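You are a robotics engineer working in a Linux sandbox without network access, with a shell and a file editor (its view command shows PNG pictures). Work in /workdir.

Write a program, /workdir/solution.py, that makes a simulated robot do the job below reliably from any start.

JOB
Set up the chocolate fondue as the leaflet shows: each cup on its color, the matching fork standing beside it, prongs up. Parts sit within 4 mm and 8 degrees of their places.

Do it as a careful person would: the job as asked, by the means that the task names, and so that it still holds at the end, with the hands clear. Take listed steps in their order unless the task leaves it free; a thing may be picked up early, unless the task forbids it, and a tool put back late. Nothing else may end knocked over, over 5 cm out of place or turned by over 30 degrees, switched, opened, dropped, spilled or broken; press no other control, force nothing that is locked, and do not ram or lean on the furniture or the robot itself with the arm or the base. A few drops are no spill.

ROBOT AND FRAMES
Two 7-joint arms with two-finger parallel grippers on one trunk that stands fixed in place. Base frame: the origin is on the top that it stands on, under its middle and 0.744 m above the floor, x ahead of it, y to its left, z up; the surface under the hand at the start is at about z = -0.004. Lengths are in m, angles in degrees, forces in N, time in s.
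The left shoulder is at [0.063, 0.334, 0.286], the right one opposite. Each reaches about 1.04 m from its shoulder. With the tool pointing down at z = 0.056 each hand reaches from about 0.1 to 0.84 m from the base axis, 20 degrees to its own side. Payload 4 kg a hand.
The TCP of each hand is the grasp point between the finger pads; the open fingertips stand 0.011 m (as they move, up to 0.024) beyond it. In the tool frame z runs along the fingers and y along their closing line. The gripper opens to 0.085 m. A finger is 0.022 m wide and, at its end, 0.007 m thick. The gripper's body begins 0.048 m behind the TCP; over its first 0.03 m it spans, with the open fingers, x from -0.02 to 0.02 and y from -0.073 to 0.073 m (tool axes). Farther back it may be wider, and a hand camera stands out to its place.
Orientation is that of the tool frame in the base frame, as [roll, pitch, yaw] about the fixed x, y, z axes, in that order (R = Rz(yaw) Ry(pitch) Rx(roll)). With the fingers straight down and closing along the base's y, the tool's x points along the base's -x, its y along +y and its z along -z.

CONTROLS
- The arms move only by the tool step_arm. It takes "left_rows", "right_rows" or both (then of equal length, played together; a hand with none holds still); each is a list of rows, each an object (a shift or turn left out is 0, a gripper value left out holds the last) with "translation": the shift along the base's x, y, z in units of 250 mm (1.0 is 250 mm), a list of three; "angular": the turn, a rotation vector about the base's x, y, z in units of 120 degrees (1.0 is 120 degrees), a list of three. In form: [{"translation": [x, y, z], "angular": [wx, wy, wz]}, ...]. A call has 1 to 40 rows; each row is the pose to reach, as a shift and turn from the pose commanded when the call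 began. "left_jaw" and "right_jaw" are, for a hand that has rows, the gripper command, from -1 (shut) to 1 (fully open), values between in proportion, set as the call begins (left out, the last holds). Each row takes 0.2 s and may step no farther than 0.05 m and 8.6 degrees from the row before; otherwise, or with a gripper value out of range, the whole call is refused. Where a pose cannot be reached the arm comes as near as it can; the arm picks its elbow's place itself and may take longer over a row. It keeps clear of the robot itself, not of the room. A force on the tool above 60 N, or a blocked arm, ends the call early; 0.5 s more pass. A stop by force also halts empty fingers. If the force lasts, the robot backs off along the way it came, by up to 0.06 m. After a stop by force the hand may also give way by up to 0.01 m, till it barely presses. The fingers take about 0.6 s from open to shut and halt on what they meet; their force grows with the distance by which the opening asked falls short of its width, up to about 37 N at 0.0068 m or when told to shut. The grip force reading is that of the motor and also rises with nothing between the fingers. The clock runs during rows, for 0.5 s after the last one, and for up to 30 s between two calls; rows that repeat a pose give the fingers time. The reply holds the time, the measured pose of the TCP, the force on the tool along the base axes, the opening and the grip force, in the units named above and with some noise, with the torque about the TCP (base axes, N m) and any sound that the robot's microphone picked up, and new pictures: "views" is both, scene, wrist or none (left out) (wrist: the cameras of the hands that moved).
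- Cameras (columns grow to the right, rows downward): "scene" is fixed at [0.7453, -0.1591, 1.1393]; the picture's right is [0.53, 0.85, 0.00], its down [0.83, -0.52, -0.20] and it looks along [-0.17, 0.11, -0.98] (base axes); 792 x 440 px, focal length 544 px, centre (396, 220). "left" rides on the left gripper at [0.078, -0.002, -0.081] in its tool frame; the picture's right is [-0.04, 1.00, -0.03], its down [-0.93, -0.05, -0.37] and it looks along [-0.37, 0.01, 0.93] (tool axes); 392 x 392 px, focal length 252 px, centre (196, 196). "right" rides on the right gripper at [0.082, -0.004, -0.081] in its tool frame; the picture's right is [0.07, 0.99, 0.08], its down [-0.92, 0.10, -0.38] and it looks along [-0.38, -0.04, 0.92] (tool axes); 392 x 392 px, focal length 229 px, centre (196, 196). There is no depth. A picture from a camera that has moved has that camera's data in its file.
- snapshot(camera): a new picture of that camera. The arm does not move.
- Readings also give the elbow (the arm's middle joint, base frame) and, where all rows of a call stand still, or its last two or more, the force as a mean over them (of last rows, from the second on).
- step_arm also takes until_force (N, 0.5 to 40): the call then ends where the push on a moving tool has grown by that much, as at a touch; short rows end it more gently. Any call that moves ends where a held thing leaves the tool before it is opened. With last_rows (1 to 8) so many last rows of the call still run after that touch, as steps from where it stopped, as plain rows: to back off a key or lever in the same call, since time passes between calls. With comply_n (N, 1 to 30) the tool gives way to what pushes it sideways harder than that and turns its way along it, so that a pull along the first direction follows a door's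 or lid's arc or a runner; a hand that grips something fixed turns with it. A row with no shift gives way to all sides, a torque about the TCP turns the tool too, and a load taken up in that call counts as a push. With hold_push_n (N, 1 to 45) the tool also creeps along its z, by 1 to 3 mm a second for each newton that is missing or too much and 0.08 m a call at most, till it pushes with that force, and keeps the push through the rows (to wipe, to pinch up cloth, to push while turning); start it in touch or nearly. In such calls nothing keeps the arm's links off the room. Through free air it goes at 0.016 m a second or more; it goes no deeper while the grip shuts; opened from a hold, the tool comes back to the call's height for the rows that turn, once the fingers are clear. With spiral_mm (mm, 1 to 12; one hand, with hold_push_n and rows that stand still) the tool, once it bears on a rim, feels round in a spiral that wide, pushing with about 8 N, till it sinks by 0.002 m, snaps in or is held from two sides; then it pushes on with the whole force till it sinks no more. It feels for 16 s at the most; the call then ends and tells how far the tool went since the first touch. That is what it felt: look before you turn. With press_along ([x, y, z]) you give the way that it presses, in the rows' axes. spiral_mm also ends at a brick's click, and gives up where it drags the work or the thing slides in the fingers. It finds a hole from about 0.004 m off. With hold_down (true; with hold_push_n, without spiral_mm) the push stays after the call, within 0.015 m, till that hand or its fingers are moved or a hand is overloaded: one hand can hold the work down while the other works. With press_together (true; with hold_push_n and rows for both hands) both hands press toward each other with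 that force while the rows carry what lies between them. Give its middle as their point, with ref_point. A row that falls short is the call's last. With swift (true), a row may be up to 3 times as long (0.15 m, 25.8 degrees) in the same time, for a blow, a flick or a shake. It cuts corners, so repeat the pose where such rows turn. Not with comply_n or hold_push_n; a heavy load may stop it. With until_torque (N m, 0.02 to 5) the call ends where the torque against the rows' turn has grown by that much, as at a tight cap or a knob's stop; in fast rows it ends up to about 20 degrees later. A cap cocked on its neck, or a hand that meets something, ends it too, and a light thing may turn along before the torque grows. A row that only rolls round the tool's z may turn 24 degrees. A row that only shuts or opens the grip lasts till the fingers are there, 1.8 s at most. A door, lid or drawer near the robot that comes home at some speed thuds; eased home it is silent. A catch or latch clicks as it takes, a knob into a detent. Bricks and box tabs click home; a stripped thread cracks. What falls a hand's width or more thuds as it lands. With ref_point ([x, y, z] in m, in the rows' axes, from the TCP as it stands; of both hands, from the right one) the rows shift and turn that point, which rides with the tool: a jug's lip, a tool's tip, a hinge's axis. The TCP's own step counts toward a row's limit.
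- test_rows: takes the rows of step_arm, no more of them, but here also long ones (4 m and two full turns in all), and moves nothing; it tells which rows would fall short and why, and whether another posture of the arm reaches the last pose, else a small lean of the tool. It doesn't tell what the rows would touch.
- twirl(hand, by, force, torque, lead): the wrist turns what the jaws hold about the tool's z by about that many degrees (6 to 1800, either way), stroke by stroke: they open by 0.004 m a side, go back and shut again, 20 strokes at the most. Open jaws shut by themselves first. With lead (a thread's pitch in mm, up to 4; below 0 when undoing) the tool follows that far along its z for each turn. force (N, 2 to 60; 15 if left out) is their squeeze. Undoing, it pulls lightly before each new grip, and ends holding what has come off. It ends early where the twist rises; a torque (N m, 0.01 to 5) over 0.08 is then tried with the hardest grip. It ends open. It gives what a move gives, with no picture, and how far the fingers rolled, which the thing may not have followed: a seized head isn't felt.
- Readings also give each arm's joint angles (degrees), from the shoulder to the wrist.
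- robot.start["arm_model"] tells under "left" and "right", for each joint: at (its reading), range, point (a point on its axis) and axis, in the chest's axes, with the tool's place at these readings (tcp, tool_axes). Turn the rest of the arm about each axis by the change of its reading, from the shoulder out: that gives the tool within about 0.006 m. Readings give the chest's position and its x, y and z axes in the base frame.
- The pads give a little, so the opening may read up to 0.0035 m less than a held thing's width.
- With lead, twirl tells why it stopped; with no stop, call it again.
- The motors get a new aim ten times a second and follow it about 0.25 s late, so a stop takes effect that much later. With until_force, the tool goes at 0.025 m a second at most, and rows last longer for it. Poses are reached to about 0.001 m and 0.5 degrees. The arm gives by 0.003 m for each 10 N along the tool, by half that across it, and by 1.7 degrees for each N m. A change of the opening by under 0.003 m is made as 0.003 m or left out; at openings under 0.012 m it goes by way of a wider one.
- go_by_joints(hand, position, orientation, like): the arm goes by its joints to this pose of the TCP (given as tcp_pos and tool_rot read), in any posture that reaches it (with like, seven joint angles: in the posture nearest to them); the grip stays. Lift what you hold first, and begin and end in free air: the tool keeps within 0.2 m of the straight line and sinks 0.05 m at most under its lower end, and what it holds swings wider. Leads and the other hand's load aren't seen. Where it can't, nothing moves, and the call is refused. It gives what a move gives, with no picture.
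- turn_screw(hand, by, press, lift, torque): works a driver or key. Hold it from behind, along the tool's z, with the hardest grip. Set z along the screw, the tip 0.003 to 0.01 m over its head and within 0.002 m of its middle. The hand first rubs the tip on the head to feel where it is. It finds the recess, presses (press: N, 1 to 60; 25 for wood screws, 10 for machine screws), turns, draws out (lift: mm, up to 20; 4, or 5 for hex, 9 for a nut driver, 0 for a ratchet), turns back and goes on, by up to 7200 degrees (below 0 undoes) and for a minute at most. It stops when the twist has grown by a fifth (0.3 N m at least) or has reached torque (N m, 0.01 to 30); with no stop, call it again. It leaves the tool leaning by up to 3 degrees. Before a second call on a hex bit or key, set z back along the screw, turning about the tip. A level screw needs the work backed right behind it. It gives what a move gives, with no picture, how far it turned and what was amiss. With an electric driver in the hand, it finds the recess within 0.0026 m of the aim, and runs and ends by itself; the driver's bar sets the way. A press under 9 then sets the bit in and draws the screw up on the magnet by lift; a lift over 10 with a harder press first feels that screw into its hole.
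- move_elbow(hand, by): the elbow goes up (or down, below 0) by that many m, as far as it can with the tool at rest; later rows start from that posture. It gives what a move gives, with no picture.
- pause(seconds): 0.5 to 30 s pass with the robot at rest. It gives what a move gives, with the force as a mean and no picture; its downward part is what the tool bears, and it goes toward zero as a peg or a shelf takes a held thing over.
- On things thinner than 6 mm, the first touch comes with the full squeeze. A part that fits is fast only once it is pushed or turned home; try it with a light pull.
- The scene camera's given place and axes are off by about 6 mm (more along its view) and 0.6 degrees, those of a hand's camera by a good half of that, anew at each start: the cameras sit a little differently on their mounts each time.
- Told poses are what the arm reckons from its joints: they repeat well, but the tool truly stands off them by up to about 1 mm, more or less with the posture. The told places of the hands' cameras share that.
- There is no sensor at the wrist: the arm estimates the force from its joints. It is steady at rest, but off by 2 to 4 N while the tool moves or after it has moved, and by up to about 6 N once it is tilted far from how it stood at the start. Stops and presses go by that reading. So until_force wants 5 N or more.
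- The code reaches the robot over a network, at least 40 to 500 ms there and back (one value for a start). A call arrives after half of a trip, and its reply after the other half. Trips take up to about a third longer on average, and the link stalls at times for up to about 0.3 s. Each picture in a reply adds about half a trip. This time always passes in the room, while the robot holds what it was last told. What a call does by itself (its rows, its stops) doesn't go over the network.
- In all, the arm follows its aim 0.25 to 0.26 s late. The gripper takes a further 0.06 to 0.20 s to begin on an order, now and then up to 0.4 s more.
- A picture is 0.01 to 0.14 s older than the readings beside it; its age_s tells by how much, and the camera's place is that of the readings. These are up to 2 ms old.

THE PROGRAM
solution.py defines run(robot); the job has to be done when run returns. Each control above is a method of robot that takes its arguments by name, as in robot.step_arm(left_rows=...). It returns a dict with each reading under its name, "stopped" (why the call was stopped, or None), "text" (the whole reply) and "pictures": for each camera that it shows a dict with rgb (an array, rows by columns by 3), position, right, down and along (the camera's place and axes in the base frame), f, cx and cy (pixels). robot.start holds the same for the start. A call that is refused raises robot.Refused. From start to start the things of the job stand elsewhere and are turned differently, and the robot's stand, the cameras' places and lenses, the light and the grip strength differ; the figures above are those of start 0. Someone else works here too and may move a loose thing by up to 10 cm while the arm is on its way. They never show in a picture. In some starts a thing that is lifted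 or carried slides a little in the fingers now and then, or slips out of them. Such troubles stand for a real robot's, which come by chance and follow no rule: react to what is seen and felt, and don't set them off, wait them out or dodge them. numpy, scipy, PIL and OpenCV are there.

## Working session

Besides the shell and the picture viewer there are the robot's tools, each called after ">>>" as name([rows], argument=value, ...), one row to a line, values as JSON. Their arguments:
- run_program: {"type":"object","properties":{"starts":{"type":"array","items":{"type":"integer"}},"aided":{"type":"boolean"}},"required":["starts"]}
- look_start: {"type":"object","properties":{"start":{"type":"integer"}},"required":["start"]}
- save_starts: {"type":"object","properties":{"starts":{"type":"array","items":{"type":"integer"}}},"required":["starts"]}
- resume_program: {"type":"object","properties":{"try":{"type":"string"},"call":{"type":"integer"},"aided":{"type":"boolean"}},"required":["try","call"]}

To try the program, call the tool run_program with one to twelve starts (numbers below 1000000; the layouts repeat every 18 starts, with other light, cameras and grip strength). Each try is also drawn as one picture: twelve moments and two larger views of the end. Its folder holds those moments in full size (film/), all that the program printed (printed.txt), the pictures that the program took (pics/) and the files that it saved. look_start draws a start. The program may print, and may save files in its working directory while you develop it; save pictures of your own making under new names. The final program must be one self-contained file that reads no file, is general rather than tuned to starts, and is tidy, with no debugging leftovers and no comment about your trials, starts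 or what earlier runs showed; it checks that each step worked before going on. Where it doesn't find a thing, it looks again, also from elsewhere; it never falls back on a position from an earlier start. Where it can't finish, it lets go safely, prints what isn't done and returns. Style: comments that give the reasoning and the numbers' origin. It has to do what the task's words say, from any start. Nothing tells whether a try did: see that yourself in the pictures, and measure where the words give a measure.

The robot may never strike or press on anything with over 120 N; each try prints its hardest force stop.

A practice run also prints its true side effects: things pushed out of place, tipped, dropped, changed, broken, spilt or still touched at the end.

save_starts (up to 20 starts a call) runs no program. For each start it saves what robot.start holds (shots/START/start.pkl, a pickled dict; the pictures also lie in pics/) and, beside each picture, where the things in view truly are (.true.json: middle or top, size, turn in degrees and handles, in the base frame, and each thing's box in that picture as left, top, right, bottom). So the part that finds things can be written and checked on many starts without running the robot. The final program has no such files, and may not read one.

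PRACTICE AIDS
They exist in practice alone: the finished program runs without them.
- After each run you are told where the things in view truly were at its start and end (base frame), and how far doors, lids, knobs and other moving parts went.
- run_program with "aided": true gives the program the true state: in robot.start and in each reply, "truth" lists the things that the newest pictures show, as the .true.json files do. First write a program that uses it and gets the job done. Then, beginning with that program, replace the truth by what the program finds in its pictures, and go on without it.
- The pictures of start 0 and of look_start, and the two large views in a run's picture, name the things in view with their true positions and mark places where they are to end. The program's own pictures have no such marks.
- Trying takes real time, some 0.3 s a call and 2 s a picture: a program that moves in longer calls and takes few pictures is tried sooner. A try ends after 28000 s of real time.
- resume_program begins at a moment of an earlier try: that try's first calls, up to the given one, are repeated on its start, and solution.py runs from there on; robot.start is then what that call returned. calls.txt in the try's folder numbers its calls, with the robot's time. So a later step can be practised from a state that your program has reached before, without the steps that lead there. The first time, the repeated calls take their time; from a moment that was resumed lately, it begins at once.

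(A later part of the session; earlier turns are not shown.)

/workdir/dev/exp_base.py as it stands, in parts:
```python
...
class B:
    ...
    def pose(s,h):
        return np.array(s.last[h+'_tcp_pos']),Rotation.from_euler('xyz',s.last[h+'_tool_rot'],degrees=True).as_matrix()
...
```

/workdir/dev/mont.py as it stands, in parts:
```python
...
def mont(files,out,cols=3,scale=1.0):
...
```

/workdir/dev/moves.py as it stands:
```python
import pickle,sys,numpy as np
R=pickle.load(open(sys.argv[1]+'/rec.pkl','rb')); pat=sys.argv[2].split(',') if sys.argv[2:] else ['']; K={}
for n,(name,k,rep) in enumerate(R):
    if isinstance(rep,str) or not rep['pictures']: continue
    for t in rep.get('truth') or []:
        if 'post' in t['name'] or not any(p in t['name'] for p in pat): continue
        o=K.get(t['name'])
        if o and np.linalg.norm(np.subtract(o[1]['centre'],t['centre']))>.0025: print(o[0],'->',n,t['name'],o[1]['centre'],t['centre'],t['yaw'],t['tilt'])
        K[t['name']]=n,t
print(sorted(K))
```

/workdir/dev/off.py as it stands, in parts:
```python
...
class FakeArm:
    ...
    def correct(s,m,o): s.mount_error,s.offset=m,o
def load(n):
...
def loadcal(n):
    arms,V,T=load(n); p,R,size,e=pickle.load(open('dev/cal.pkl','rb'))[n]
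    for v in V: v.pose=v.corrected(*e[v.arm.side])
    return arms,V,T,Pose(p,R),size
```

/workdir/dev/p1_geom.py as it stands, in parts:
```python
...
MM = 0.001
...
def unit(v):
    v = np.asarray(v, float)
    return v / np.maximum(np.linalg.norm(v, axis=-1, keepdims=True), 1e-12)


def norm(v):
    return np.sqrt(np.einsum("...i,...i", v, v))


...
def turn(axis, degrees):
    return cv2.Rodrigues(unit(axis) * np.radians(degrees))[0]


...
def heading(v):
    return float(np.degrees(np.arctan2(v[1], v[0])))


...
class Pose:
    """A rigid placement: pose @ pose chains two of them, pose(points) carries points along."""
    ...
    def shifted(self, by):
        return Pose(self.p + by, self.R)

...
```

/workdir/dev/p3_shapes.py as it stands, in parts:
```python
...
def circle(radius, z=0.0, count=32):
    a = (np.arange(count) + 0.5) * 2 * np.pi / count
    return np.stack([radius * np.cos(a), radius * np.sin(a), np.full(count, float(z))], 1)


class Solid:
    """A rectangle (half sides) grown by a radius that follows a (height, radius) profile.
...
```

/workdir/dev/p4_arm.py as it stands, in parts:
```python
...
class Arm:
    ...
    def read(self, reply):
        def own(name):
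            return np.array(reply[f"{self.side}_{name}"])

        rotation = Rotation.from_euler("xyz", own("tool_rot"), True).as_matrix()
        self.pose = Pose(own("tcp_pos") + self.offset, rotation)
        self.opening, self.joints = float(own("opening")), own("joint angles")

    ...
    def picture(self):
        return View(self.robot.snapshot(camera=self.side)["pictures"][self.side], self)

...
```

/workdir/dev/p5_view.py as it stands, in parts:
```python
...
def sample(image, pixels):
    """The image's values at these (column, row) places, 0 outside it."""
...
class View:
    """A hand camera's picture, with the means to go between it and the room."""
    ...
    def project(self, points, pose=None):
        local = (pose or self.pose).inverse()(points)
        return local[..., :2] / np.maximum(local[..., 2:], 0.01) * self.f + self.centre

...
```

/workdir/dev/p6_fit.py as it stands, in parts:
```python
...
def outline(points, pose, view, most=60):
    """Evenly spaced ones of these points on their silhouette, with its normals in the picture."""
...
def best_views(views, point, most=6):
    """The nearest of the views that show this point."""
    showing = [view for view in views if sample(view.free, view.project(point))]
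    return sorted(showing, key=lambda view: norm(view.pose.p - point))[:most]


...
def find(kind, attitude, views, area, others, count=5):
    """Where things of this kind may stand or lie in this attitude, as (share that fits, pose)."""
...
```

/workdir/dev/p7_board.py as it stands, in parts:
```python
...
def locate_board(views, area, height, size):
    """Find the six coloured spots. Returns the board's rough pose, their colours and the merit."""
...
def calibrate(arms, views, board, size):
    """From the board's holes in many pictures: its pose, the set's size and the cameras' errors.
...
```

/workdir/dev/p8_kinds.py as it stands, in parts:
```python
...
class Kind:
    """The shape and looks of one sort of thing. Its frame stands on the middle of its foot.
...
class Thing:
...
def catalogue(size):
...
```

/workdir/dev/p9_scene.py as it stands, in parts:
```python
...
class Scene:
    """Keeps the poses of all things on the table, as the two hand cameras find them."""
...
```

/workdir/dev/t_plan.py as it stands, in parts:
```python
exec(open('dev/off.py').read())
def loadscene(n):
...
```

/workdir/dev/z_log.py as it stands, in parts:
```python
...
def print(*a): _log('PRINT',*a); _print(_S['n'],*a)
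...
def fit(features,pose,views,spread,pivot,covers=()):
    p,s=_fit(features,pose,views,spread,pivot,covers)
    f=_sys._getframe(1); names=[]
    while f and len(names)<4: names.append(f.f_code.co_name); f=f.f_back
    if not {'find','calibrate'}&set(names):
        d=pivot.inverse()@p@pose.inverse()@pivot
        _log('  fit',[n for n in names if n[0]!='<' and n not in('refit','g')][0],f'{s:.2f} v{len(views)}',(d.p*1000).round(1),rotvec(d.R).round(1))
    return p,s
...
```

```bash
cd /workdir
cat > dev/rec.py <<'EOF'
exec(open('dev/off.py').read())
import os
class Rec:
    """views of a recorded try; cal() calibrates on the survey pictures"""
    def __init__(s,d):
        s.d=d=d if '/' in d else 'runs/'+d.replace('_','_start'); s.R=pickle.load(open(d+'/rec.pkl','rb'))
        s.arms=[Arm(NS(start=s.R[0][2]),x) for x in('left','right')]
        s.shots=[n for n,r in enumerate(s.R) if r[0]=='snapshot']
        s.first=min([n for n,r in enumerate(s.R) if any(k.endswith('_jaw') and v<.99 for k,v in r[1].items())]+[9999])
    def view(s,n):
        name,k,rep=s.R[n]; c=k['camera']; a=s.arms[c=='right']; a.read(rep)
        rgb=cv2.imread(f'{s.d}/pics/{n:03d}_{c}.png')[...,::-1]
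        v=View(dict(rep['pictures'][c],rgb=rgb),a); v.raw=rgb; v.n=n; v.truth=rep.get('truth'); v.tool=a.pose; v.opening=a.opening; return v
    def survey_views(s): return [s.view(n) for n in s.shots if n<s.first]
    def cal(s):
        f=s.d+'/cal.pkl'
        if not os.path.exists(f):
            V=s.survey_views(); size=.965*MM
            b,col,m=locate_board(V,Scene.AREA,0.012,size)[:3]; b,size,sh=calibrate(s.arms,V,b.shifted(6*MM*Z),size)
            pickle.dump((b.p,b.R,size,col,[(a.mount_error,a.offset) for a in s.arms]),open(f,'wb'))
        p,R,s.size,s.colours,e=pickle.load(open(f,'rb')); s.board=Pose(p,R); s.K=catalogue(s.size); s.table=p[2]-24*s.size
        for a,x in zip(s.arms,e): a.correct(*x)
        return s
def draw(v,things=(),z=2):
    im=cv2.resize(v.raw[...,::-1],None,fx=z,fy=z,interpolation=cv2.INTER_CUBIC); im=(255*(im/255.)**.7).astype('u1')
    for k,p in things:
        if (p(k.middle)-v.pose.p)@v.pose.axis<.03: continue
        for pts,look in k.features+k.pointer:
            on,n=outline(pts,p,v); uv=v.project(p(on))
            for u,f in zip(uv,sample(v.free,uv)):
                if np.abs(u).max()<2000: cv2.circle(im,tuple(((u+.5)*z-.5).round().astype(int).tolist()),1,(255,255,0) if f else (0,0,255),-1)
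    cv2.putText(im,str(getattr(v,'n','')),(2,14),0,.5,(0,255,255),1)
    return im
EOF
python3 dev/moves.py runs/014_start0 | cut -c1-110 | head -40
python3 - <<'EOF'
exec(open('/workdir/dev/rec.py').read())
r=Rec('014_0').cal(); V=r.survey_views()
mont([draw(v,z=1) for v in V],'pics/m.png',6,0.8)
EOF
```

```text
53 -> 60 red dipping cup [0.636, 0.243, 0.017] [0.439, 0.036, 0.09] 66.0 0
60 -> 65 red dipping cup [0.439, 0.036, 0.09] [0.44, 0.036, 0.03] 67.0 0
69 -> 76 orange dipping cup [0.566, -0.438, 0.017] [0.415, -0.019, 0.091] -2.0 0
76 -> 81 orange dipping cup [0.415, -0.019, 0.091] [0.415, -0.02, 0.03] -2.0 0
85 -> 92 yellow dipping cup [0.665, 0.319, 0.017] [0.389, -0.077, 0.09] -46.0 0
92 -> 97 yellow dipping cup [0.389, -0.077, 0.09] [0.39, -0.076, 0.03] -46.0 0
101 -> 108 green dipping cup [0.555, -0.515, 0.017] [0.634, -0.049, 0.091] 51.0 1
108 -> 113 green dipping cup [0.634, -0.049, 0.091] [0.634, -0.05, 0.03] 52.0 0
149 -> 156 candle holder [0.53, 0.091, 0.004] [0.511, -0.062, 0.081] 122.0 0
156 -> 161 candle holder [0.511, -0.062, 0.081] [0.511, -0.062, 0.021] 123.0 0
164 -> 171 tea light [0.597, 0.061, 0.004] [0.511, -0.063, 0.084] 47.0 0
171 -> 176 tea light [0.511, -0.063, 0.084] [0.512, -0.063, 0.029] 46.0 0
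315 -> 322 pot rest [0.459, 0.339, 0.011] [0.512, -0.062, 0.137] -114.0 0
322 -> 327 pot rest [0.512, -0.062, 0.137] [0.512, -0.062, 0.078] -114.0 0
331 -> 337 fondue pot [0.46, 0.209, 0.029] [0.505, -0.084, 0.17] -24.0 1
337 -> 342 fondue pot [0.505, -0.084, 0.17] [0.504, -0.088, 0.103] -23.0 2
408 -> 421 red fondue fork [0.404, -0.41, 0.006] [0.404, -0.41, 0.066] -103.0 90
421 -> 428 red fondue fork [0.404, -0.41, 0.066] [0.405, -0.411, 0.006] -102.0 90
435 -> 448 red fondue fork [0.405, -0.411, 0.006] [0.404, -0.411, 0.066] -103.0 90
448 -> 455 red fondue fork [0.404, -0.411, 0.066] [0.403, -0.41, 0.006] -103.0 90
462 -> 475 red fondue fork [0.403, -0.41, 0.006] [0.405, -0.41, 0.065] -103.0 90
475 -> 482 red fondue fork [0.405, -0.41, 0.065] [0.403, -0.411, 0.006] -103.0 90
489 -> 502 red fondue fork [0.403, -0.411, 0.006] [0.404, -0.411, 0.067] -103.0 90
502 -> 509 red fondue fork [0.404, -0.411, 0.067] [0.404, -0.411, 0.006] -103.0 90
516 -> 529 red fondue fork [0.404, -0.411, 0.006] [0.404, -0.411, 0.066] -103.0 90
529 -> 536 red fondue fork [0.404, -0.411, 0.066] [0.404, -0.41, 0.006] -103.0 90
543 -> 556 red fondue fork [0.404, -0.41, 0.006] [0.405, -0.41, 0.066] -103.0 90
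556 -> 563 red fondue fork [0.405, -0.41, 0.066] [0.404, -0.411, 0.006] -103.0 90
615 -> 621 yellow fondue fork [0.387, -0.484, 0.006] [0.39, -0.485, 0.063] -103.0 90
621 -> 628 yellow fondue fork [0.39, -0.485, 0.063] [0.39, -0.485, 0.006] -103.0 90
635 -> 641 yellow fondue fork [0.39, -0.485, 0.006] [0.39, -0.485, 0.063] -102.0 90
641 -> 648 yellow fondue fork [0.39, -0.485, 0.063] [0.39, -0.485, 0.006] -102.0 90
655 -> 661 yellow fondue fork [0.39, -0.485, 0.006] [0.39, -0.485, 0.063] -102.0 90
661 -> 668 yellow fondue fork [0.39, -0.485, 0.063] [0.39, -0.485, 0.006] -102.0 90
675 -> 681 yellow fondue fork [0.39, -0.485, 0.006] [0.391, -0.484, 0.063] -103.0 90
681 -> 688 yellow fondue fork [0.391, -0.484, 0.063] [0.39, -0.485, 0.006] -103.0 90
695 -> 701 yellow fondue fork [0.39, -0.485, 0.006] [0.39, -0.485, 0.063] -103.0 90
701 -> 733 pot rest [0.514, -0.066, 0.078] [0.516, -0.07, 0.082] -130.0 56
701 -> 733 fondue pot [0.505, -0.09, 0.102] [0.512, -0.106, 0.081] -7.0 56
701 -> 733 yellow fondue fork [0.39, -0.485, 0.063] [0.39, -0.485, 0.006] -103.0 90Traceback (most recent call last):
  File "<stdin>", line 2, in <module>
  File "<string>", line 18, in cal
  File "<string>", line 14, in survey_views
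  File "<string>", line 11, in view
  File "dev/p4_arm.py", line 57, in read
    rotation = Rotation.from_euler("xyz", own("tool_rot"), True).as_matrix()
                                          ~~~^^^^^^^^^^^^
  File "dev/p4_arm.py", line 55, in own
    return np.array(reply[f"{self.side}_{name}"])
                    ~~~~~^^^^^^^^^^^^^^^^^^^^^^^
KeyError: 'left_tool_rot'
```

View /workdir/pics/m.png

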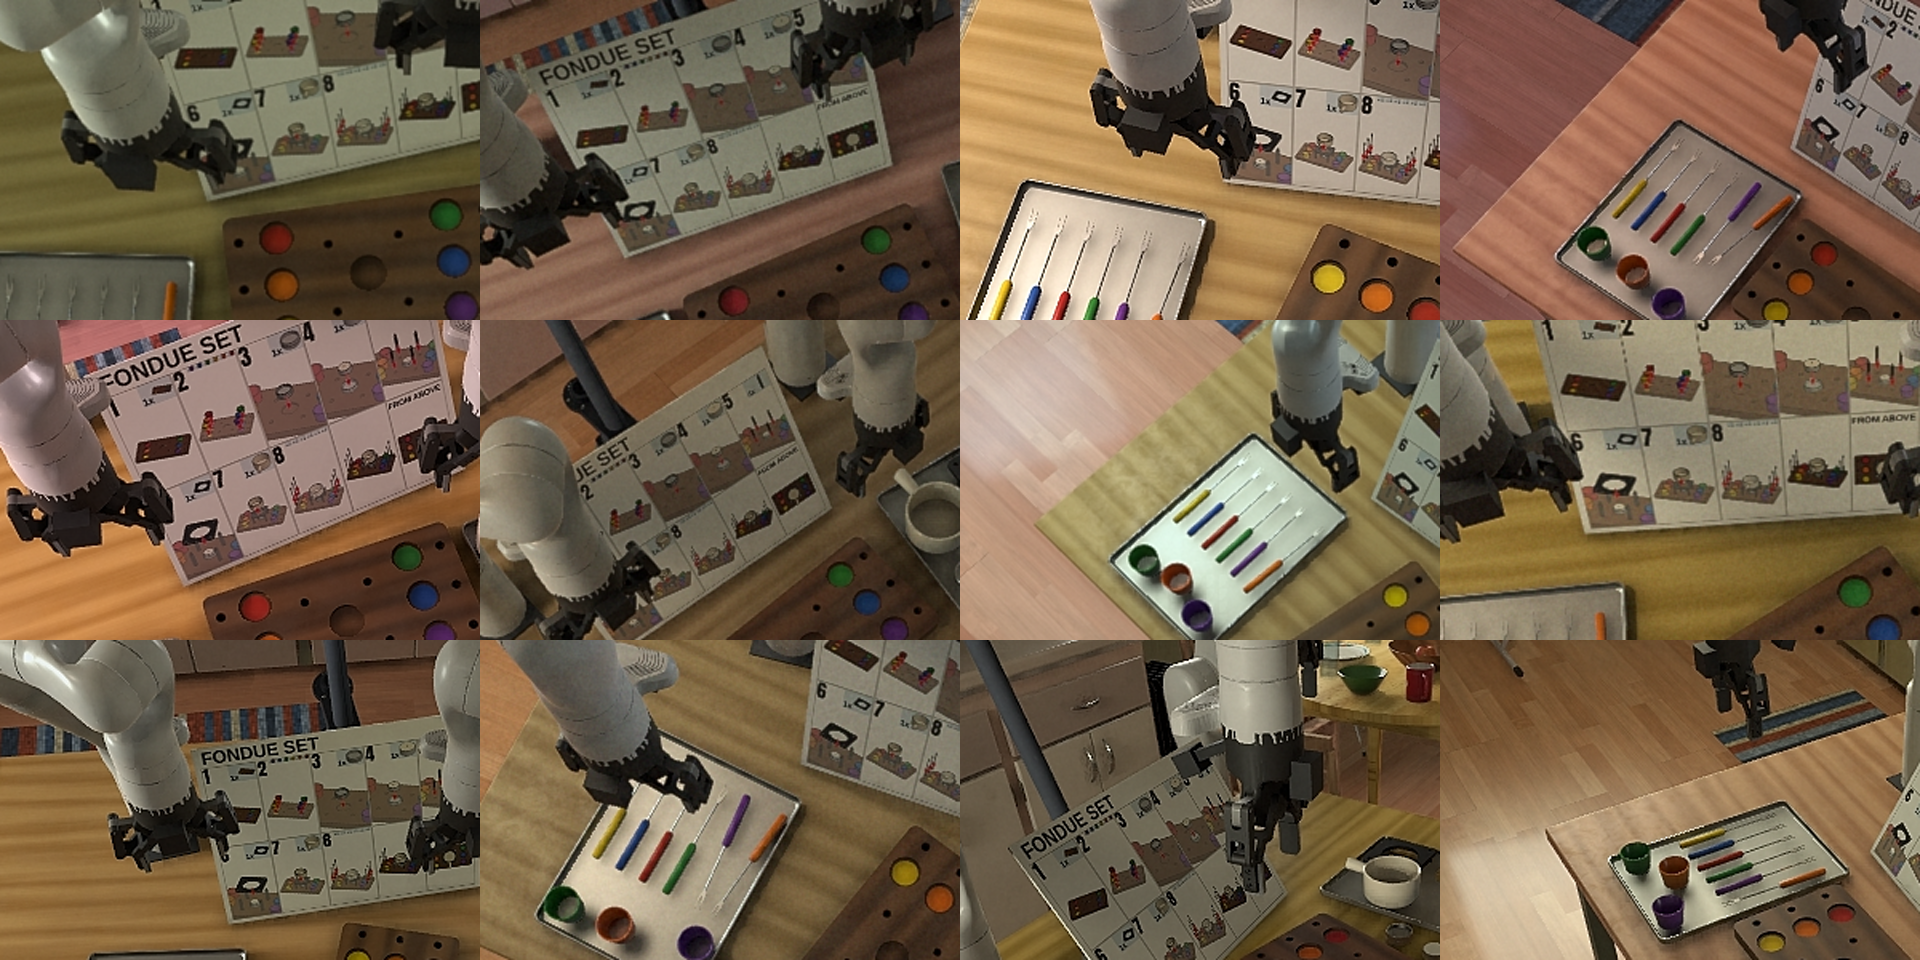

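```bash
cd /workdir && python3 - <<'EOF'
s=open('dev/rec.py').read()
s=s.replace("a.read(rep)\n","a.read(next(r[2] for r in s.R[n::-1] if c+'_tool_rot' in r[2]))\n")
open('dev/rec.py','w').write(s)
EOF
python3 - <<'EOF'
exec(open('/workdir/dev/rec.py').read())
r=Rec('014_0').cal(); V=r.survey_views()
print(r.R[53][2].keys(), r.R[55][2].keys(), r.R[62][2]['stopped'])
mont([draw(v,z=1) for v in V],'pics/m.png',6,0.8)
EOF
```

```text
[ WARN:0@0.364] global loadsave.cpp:275 findDecoder imread_('runs/014_start0/pics/006_left.png'): can't open/read file: check file path/integrity
Traceback (most recent call last):
  File "<stdin>", line 2, in <module>
  File "<string>", line 18, in cal
  File "<string>", line 14, in survey_views
  File "<string>", line 12, in view
TypeError: 'NoneType' object is not subscriptable
```

```bash
cd /workdir && ls runs/014_start0/pics | grep png | head -20; head -12 runs/014_start0/calls.txt; ls runs/014_start0/pics | grep -c png; grep -c snapshot runs/014_start0/calls.txt; du -sh runs; df -h . | tail -1
```

```text
000_left.png
000_right.png
000_scene.png
008_left.png
010_left.png
013_left.png
015_left.png
018_left.png
021_left.png
023_left.png
026_left.png
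028_left.png
031_left.png
034_left.png
038_right.png
040_right.png
042_right.png
045_right.png
047_right.png
050_right.png
1 0.8 s step_arm
2 7.7 s go_by_joints
3 8.7 s step_arm
4 15.8 s go_by_joints
5 18.3 s go_by_joints
6 18.5 s snapshot
7 20.7 s go_by_joints
8 20.9 s snapshot
9 22.8 s go_by_joints
10 22.9 s snapshot
11 25.2 s go_by_joints
12 25.3 s snapshot
182
179
452M	runs
/dev/vda        252G  2.0G   80G   3% /
```

```bash
cd /workdir && python3 - <<'EOF'
s=open('dev/rec.py').read()
s=s.replace("cv2.imread(f'{s.d}/pics/{n:03d}_{c}.png')","cv2.imread(s.files[n])").replace("        s.first=","        s.files=dict(zip(s.shots,sorted(glob.glob(d+'/pics/*.png'),key=lambda f:int(f.split('/')[-1].split('_')[0]))[3:]))\n        s.first=")
open('dev/rec.py','w').write(s)
EOF
python3 - <<'EOF'
exec(open('/workdir/dev/rec.py').read())
r=Rec('014_0').cal(); V=r.survey_views()
print(r.R[53][2].keys(), r.R[55][2].keys(), r.R[62][2]['stopped'])
mont([draw(v,z=1) for v in V],'pics/m.png',6,0.8)
EOF
```

```text
dict_keys(['stopped', 'taken', 'truth', 'pictures']) dict_keys(['stopped', 'clock', 'left_tcp_pos', 'left_tool_rot', 'left_contact_force', 'left_moment', 'left_opening', 'left_grip_force', 'left_joint angles', 'left_elbow', 'right_tcp_pos', 'right_tool_rot', 'right_contact_force', 'right_moment', 'right_opening', 'right_grip_force', 'right_joint angles', 'right_elbow', "left joints allow a turn about the tool's z of", 'chest position', 'chest axes', 'truth', 'pictures']) stopped in row 7 (left hand): the force on the tool changed by as much as was asked; the commanded pose now lies on the row's line, as far along as the tool got
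```

View /workdir/pics/m.png

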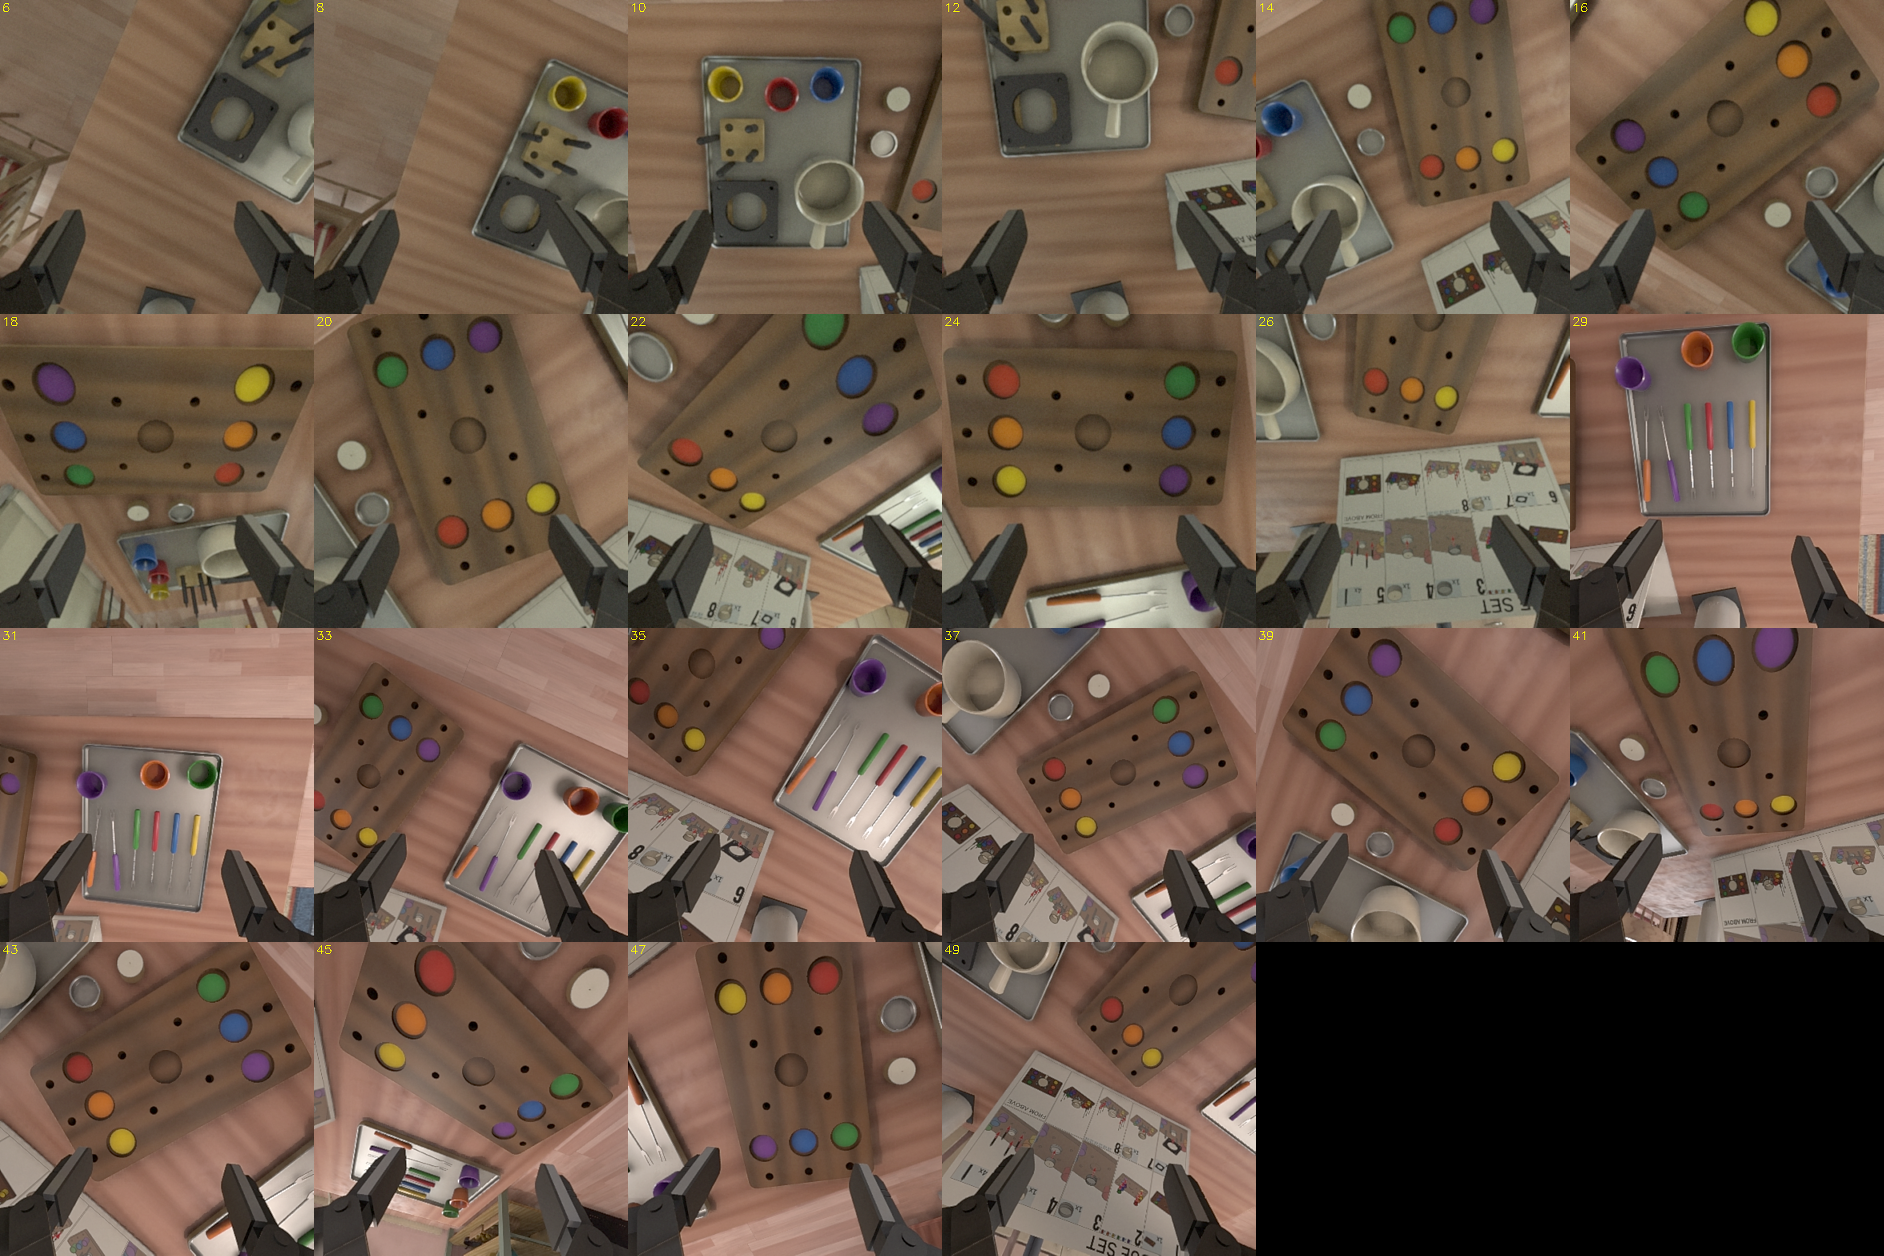

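```bash
cd /workdir && python3 - <<'EOF'
exec(open('/workdir/dev/rec.py').read())
ims=[]
for name in('014_0','014_5'):
    r=Rec(name).cal(); V=r.survey_views(); T=[]; tb=[Thing(r.K['table'],Pose(r.table*Z))]
    for nm,area in(('leaflet',[(.15,-.3),(.42,.3)]),('narrow tray',[(.35,-.55),(.65,-.2)]),('wide tray',[(.35,.15),(.65,.55)])):
        F=find(r.K[nm],Pose(r.table*Z),V,area,tb,6); print(nm,[(round(s,2),p.p.round(3),round(heading(p.R[:,0]))) for s,p in F[:4]]); T.append((r.K[nm],F[0][1]))
    ims+=[draw(V[i],T) for i in(10,11,21)]
mont(ims,'pics/m.png',3,0.8)
EOF
```

```text
leaflet [(0.29, array([ 0.339, -0.262, -0.002]), 77), (0.23, array([ 0.183,  0.019, -0.003]), 27), (0.23, array([ 0.169,  0.162, -0.006]), 21), (0.21, array([ 0.15 ,  0.091, -0.003]), 35)]
narrow tray [(0.61, array([ 0.451, -0.395, -0.001]), 167), (0.27, array([ 0.394, -0.495, -0.004]), 84), (0.21, array([ 0.461, -0.446, -0.004]), 4), (0.2, array([ 0.417, -0.445, -0.004]), 89)]
wide tray [(0.74, array([ 0.536,  0.265, -0.004]), 168), (0.42, array([ 0.582,  0.255, -0.004]), 168), (0.41, array([ 0.508,  0.306, -0.003]), 78), (0.37, array([ 0.635,  0.243, -0.005]), 168)]
leaflet [(0.32, array([ 0.281,  0.02 , -0.005]), -7), (0.28, array([ 0.187,  0.035, -0.007]), -179), (0.21, array([ 0.185,  0.024, -0.006]), 2), (0.15, array([ 0.277,  0.107, -0.005]), -27)]
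narrow tray [(0.56, array([ 0.517, -0.359, -0.007]), 174), (0.4, array([ 0.56 , -0.363, -0.005]), 174), (0.39, array([ 0.464, -0.399, -0.006]), 84), (0.32, array([ 0.432, -0.35 , -0.006]), 174)]
wide tray [(0.66, array([ 0.53 ,  0.329, -0.007]), 169), (0.47, array([ 0.659,  0.304, -0.007]), 169), (0.44, array([ 0.581,  0.319, -0.007]), 169), (0.38, array([ 0.499,  0.374, -0.007]), 79)]
```

View /workdir/pics/m.png

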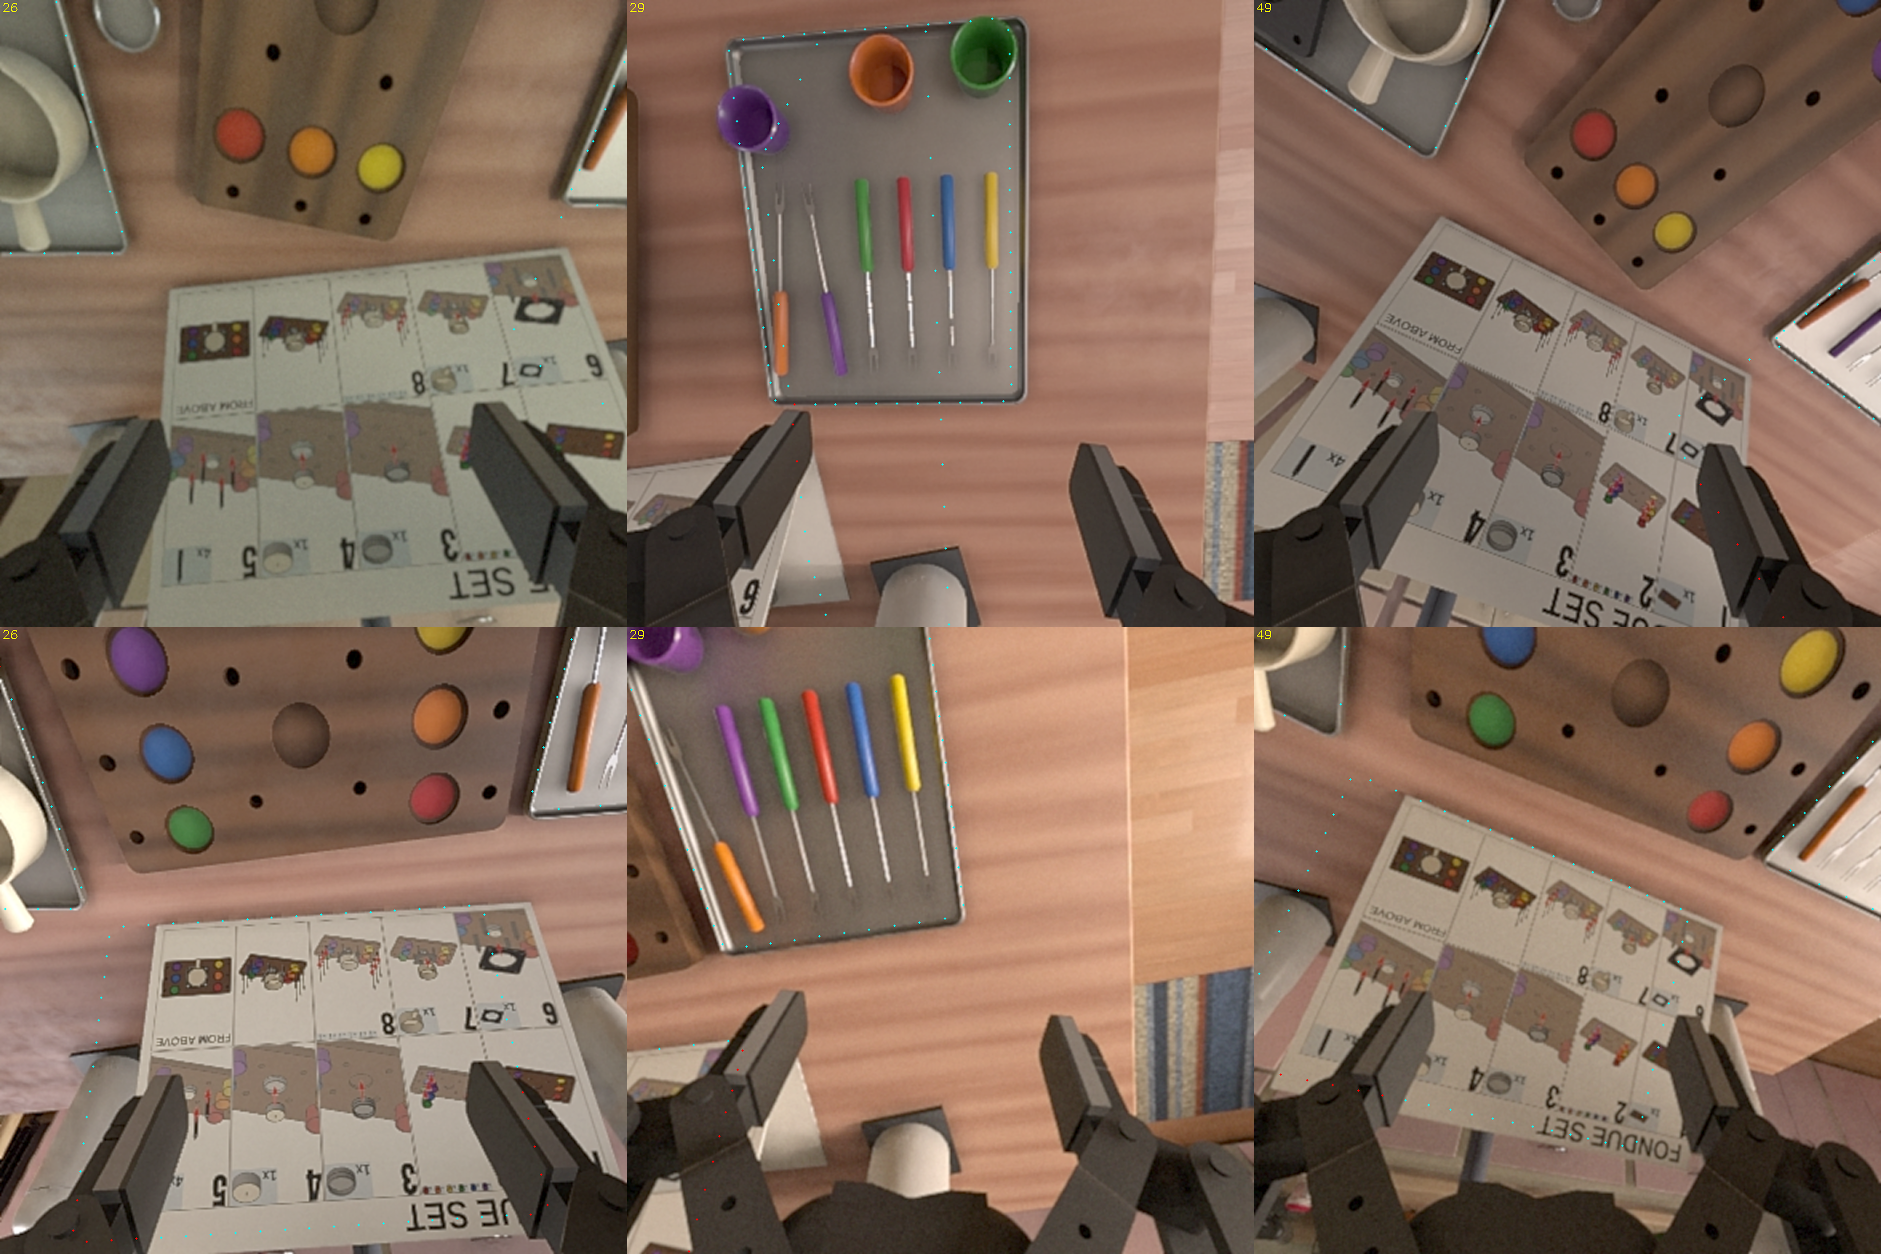

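```bash
cd /workdir && cat > dev/t_fix.py <<'EOF'
exec(open('/workdir/dev/rec.py').read())
def ray(v,uv): return v.pose.R@unit(np.append((np.array(uv)-v.centre)/v.f,1))
def onplane(v,uv,z): d=ray(v,uv); return v.pose.p+d*(z-v.pose.p[2])/d[2]
def data(n):
    if isinstance(n,str): r=Rec(n).cal(); return r.survey_views(),r.size,r.table
    arms,V,T,B,size=loadcal(n); return V,size,B.p[2]-24*size
if __name__=='__main__':
  for n,a,b,c in(('014_0',(168,290),(567,250),(1237-1254,470)),('014_5',(157,926-627),(530,904-627),(1272-1254,1087-627))):
    V,size,table=data(n); A,B=(onplane(V[10],np.array(x)/1.6,table+.002) for x in(a,b)); w=unit(B-A)
    v=V[21]; d=ray(v,np.array(c)/1.6); C=v.pose.p+d*((A-v.pose.p)@w)/(d@w)
    print(n,size,A,B,norm(A-B),norm(C-A),np.degrees(np.arcsin((C-A)[2]/norm(C-A))))
  for n in ['014_0','014_5',91,92,94,96,100,101,102,106,107]:
    V,size,table=data(n); tb=[Thing(catalogue(size)['table'],Pose(table*Z))]; out=[]
    for area in([(.38,-.52),(.65,-.22)],[(.38,.18),(.65,.52)]):
        def kind(a,b): return Kind('t',MM,'grey',[Solid([(0,8),(14,14)],half=(a,b),wall=5)],core=90,period=180,grid=10)
        F=find(kind(150,108),Pose(table*Z),V,area,tb,3); best=[]
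        for s,p in F[:2]:
            near=best_views(V,p.p); ab=[150,108]
            for it in range(4):
                c=[]
                for d in range(-12,13,2) if it<2 else (-1,0,1):
                    t=list(ab); t[it%2]+=d; q,s=fit(kind(*t).features,p,near,(7,7,0,0,0,1),p); c.append((s,t,q))
                s,ab,p=max(c,key=lambda x:x[0])
            best.append((s,ab,p))
        s,ab,p=max(best,key=lambda x:x[0]); out.append(f'{s:.2f} {ab} {(np.array(ab)*MM/size).round()} {p.p[:2].round(3)} {heading(p.R[:,0]):.0f}')
    print(n,round(size*1000,3),out)
EOF
python3 dev/t_fix.py
```

```text
014_0 0.0009504488868653335 [ 0.29748443  0.16062718 -0.00209622] [ 0.25851855 -0.26503479 -0.00209622] 0.42744175855455696 0.2764263987656274 63.77076502377984
014_5 0.0009959839968282866 [ 0.29791377  0.17620947 -0.00494886] [ 0.24588929 -0.24527706 -0.00494886] 0.4246851075967754 0.3028323592400043 58.89267435091518
014_0 0.95 ['0.67 [149, 114] [157. 120.] [ 0.449 -0.401] 167', '0.76 [144, 108] [152. 114.] [0.535 0.265] 168']
014_5 0.996 ['0.67 [141, 108] [142. 108.] [ 0.502 -0.357] 174', '0.64 [149, 116] [150. 116.] [0.529 0.329] 169']
91 0.94 ['0.67 [140, 111] [149. 118.] [ 0.59  -0.297] 2', '0.60 [144, 105] [153. 112.] [0.439 0.372] 15']
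92 0.964 ['0.73 [147, 121] [152. 125.] [ 0.517 -0.31 ] 177', '0.50 [143, 113] [148. 117.] [0.517 0.369] 179']
94 0.93 ['0.63 [148, 106] [159. 114.] [ 0.487 -0.412] 175', '0.68 [142, 108] [153. 116.] [0.563 0.264] 164']
96 0.935 ['0.78 [154, 108] [165. 116.] [ 0.511 -0.404] 175', '0.73 [144, 108] [154. 116.] [0.509 0.275] 166']
100 0.927 ['0.64 [146, 112] [158. 121.] [ 0.447 -0.393] 164', '0.61 [140, 108] [151. 117.] [0.553 0.28 ] 166']
101 0.989 ['0.81 [152, 104] [154. 105.] [ 0.498 -0.265] 178', '0.66 [153, 114] [155. 115.] [0.484 0.4  ] 10']
102 0.96 ['0.51 [150, 121] [156. 126.] [ 0.585 -0.317] 11', '0.62 [147, 111] [153. 116.] [0.484 0.337] 11']
106 0.96 ['0.78 [153, 120] [159. 125.] [ 0.489 -0.301] 175', '0.49 [146, 110] [152. 115.] [0.549 0.386] 173']
107 0.975 ['0.78 [141, 118] [145. 121.] [ 0.546 -0.263] 8', '0.63 [149, 111] [153. 114.] [0.464 0.425] 21']
```

```bash
cd /workdir
python3 - <<'EOF'
exec(open('/workdir/dev/rec.py').read())
a=Rec('014_0').cal(); b=Rec('014_5').cal()
ims=[]
for r,ns in((a,(53,60,65,156,171,322,337,354,376,396)),(b,(215,222,227,255,263))):
    for n in ns:
        v=r.view(n); im=draw(v,z=1); cs,_=cv2.findContours(1-v.free,cv2.RETR_LIST,cv2.CHAIN_APPROX_NONE); cv2.drawContours(im,cs,-1,(255,255,0),1); ims.append(im)
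mont(ims,'pics/m.png',5,1)
EOF
```

```text
(no output)
```

View /workdir/pics/m.png

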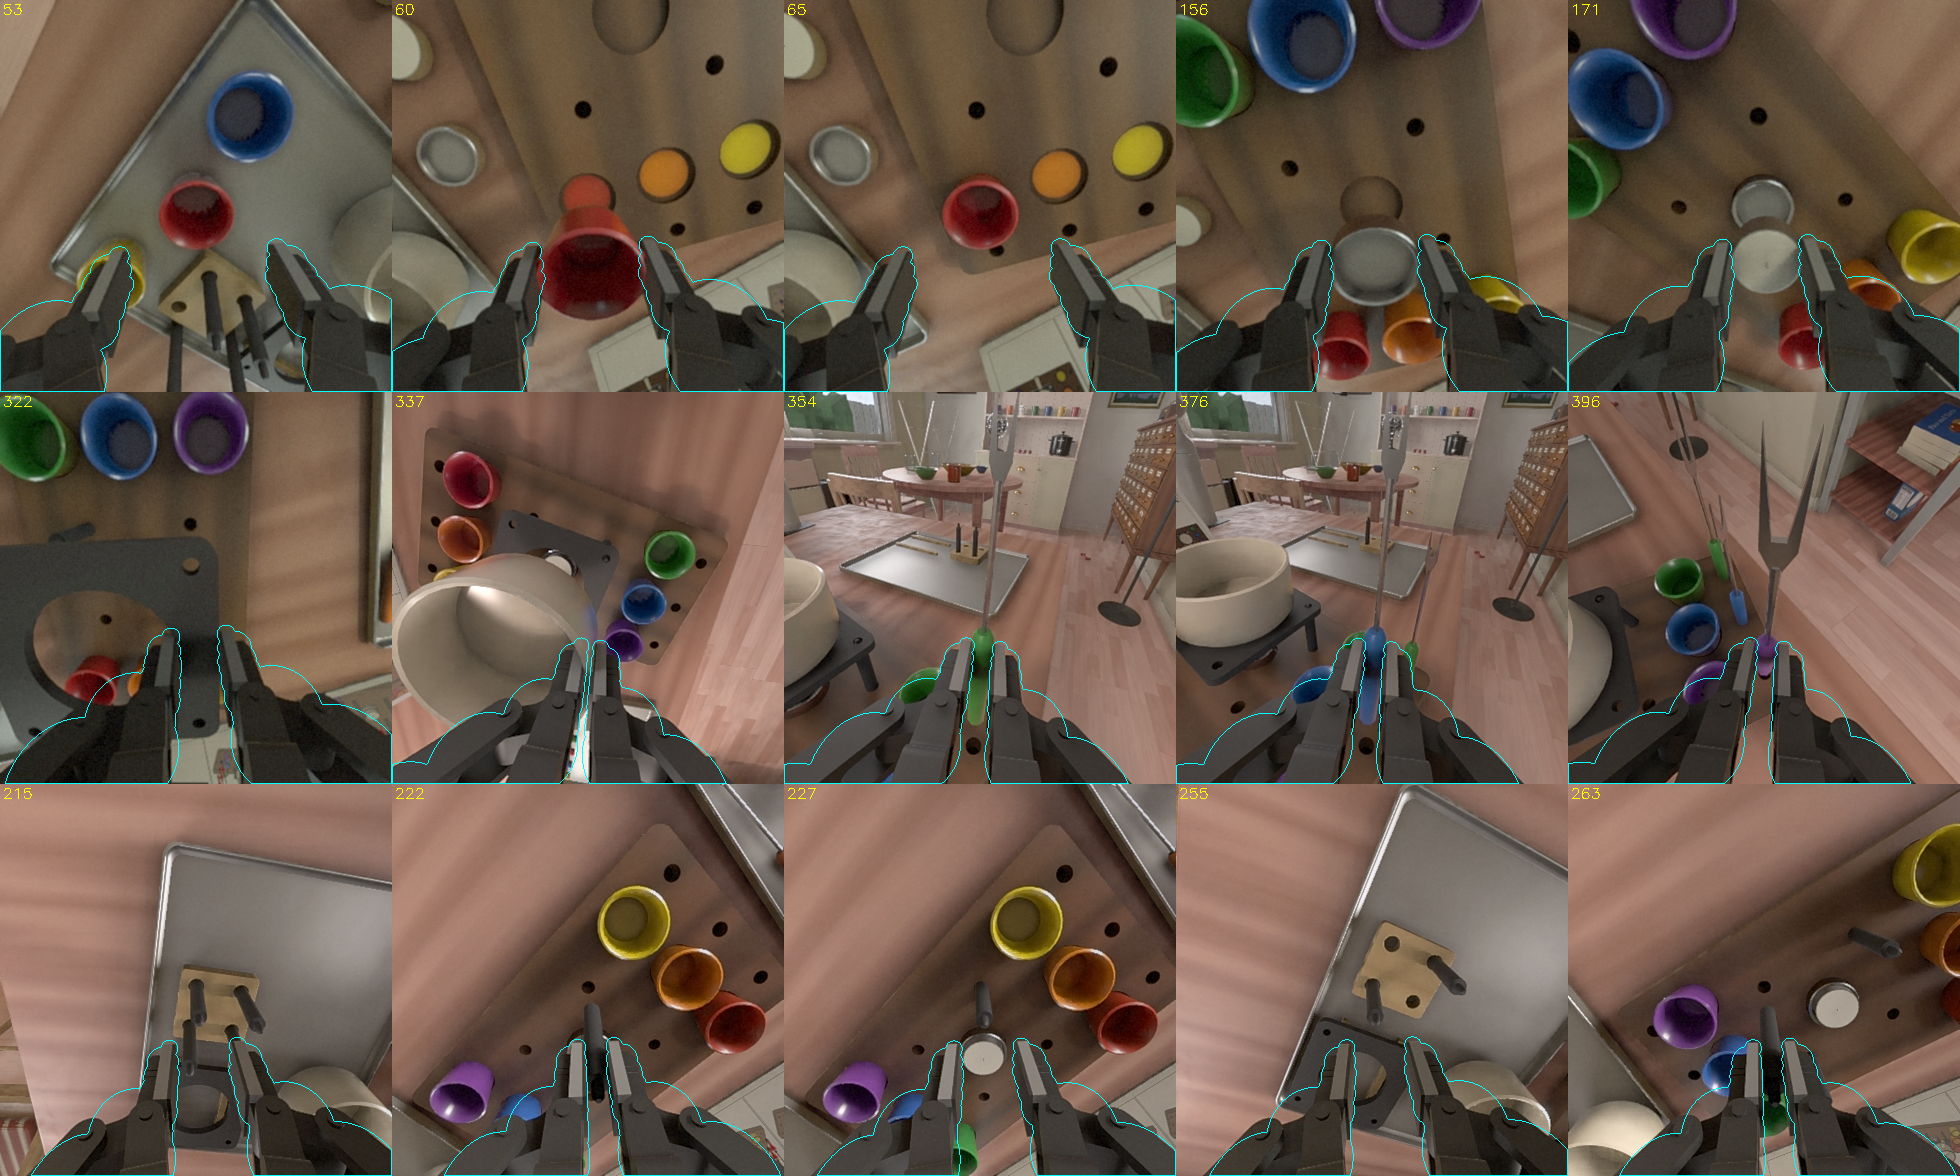

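```bash
cd /workdir && python3 - <<'EOF'
__name__='x'; exec(open('/workdir/dev/t_fix.py').read())
ims=[]
for n,c,yaw in(('014_0',(.278,-.052),-5.2),('014_5',(.272,-.0345),-7)):
    V,size,table=data(n); p=Pose((*c,table),turn(Z,yaw)); near=[V[i] for i in(10,21,3,4,14,15,11,17)]
    def kind(t,w,l,h): return Kind('l',MM,'grey',[Solid([(-3,1),(0,1)],half=(l,w),place=Pose((0,0,h),turn(Y,t))@Pose((-l,0,0)))],period=360,grid=15)
    x=[60,210,148,2]
    for it in range(12):
        cs=[]
        for d in ((-6,-4,-2,0,2,4,6) if it<4 else(-2,-1,0,1,2)):
            t=list(x); t[it%4]+=d; q,s=fit(kind(*t).features,p,near,(4,4,0,0,0,1),p); cs.append((s,t,q))
        s,x,p=max(cs,key=lambda x:x[0])
    print(n,s,x,p.p,heading(p.R[:,0])); ims+=[draw(V[i],[(kind(*x),p)]) for i in(10,21,14)]
mont(ims,'pics/m.png',3,.7)
EOF
```

```text
014_0 0.839117514810783 [60, 210, 157, 5] [ 0.28180658 -0.05223514 -0.00409622] -4.869734313078963
014_5 0.7281716389134294 [60, 210, 156, 7] [ 0.2774255  -0.03426911 -0.00694886] -6.908608765134595
```

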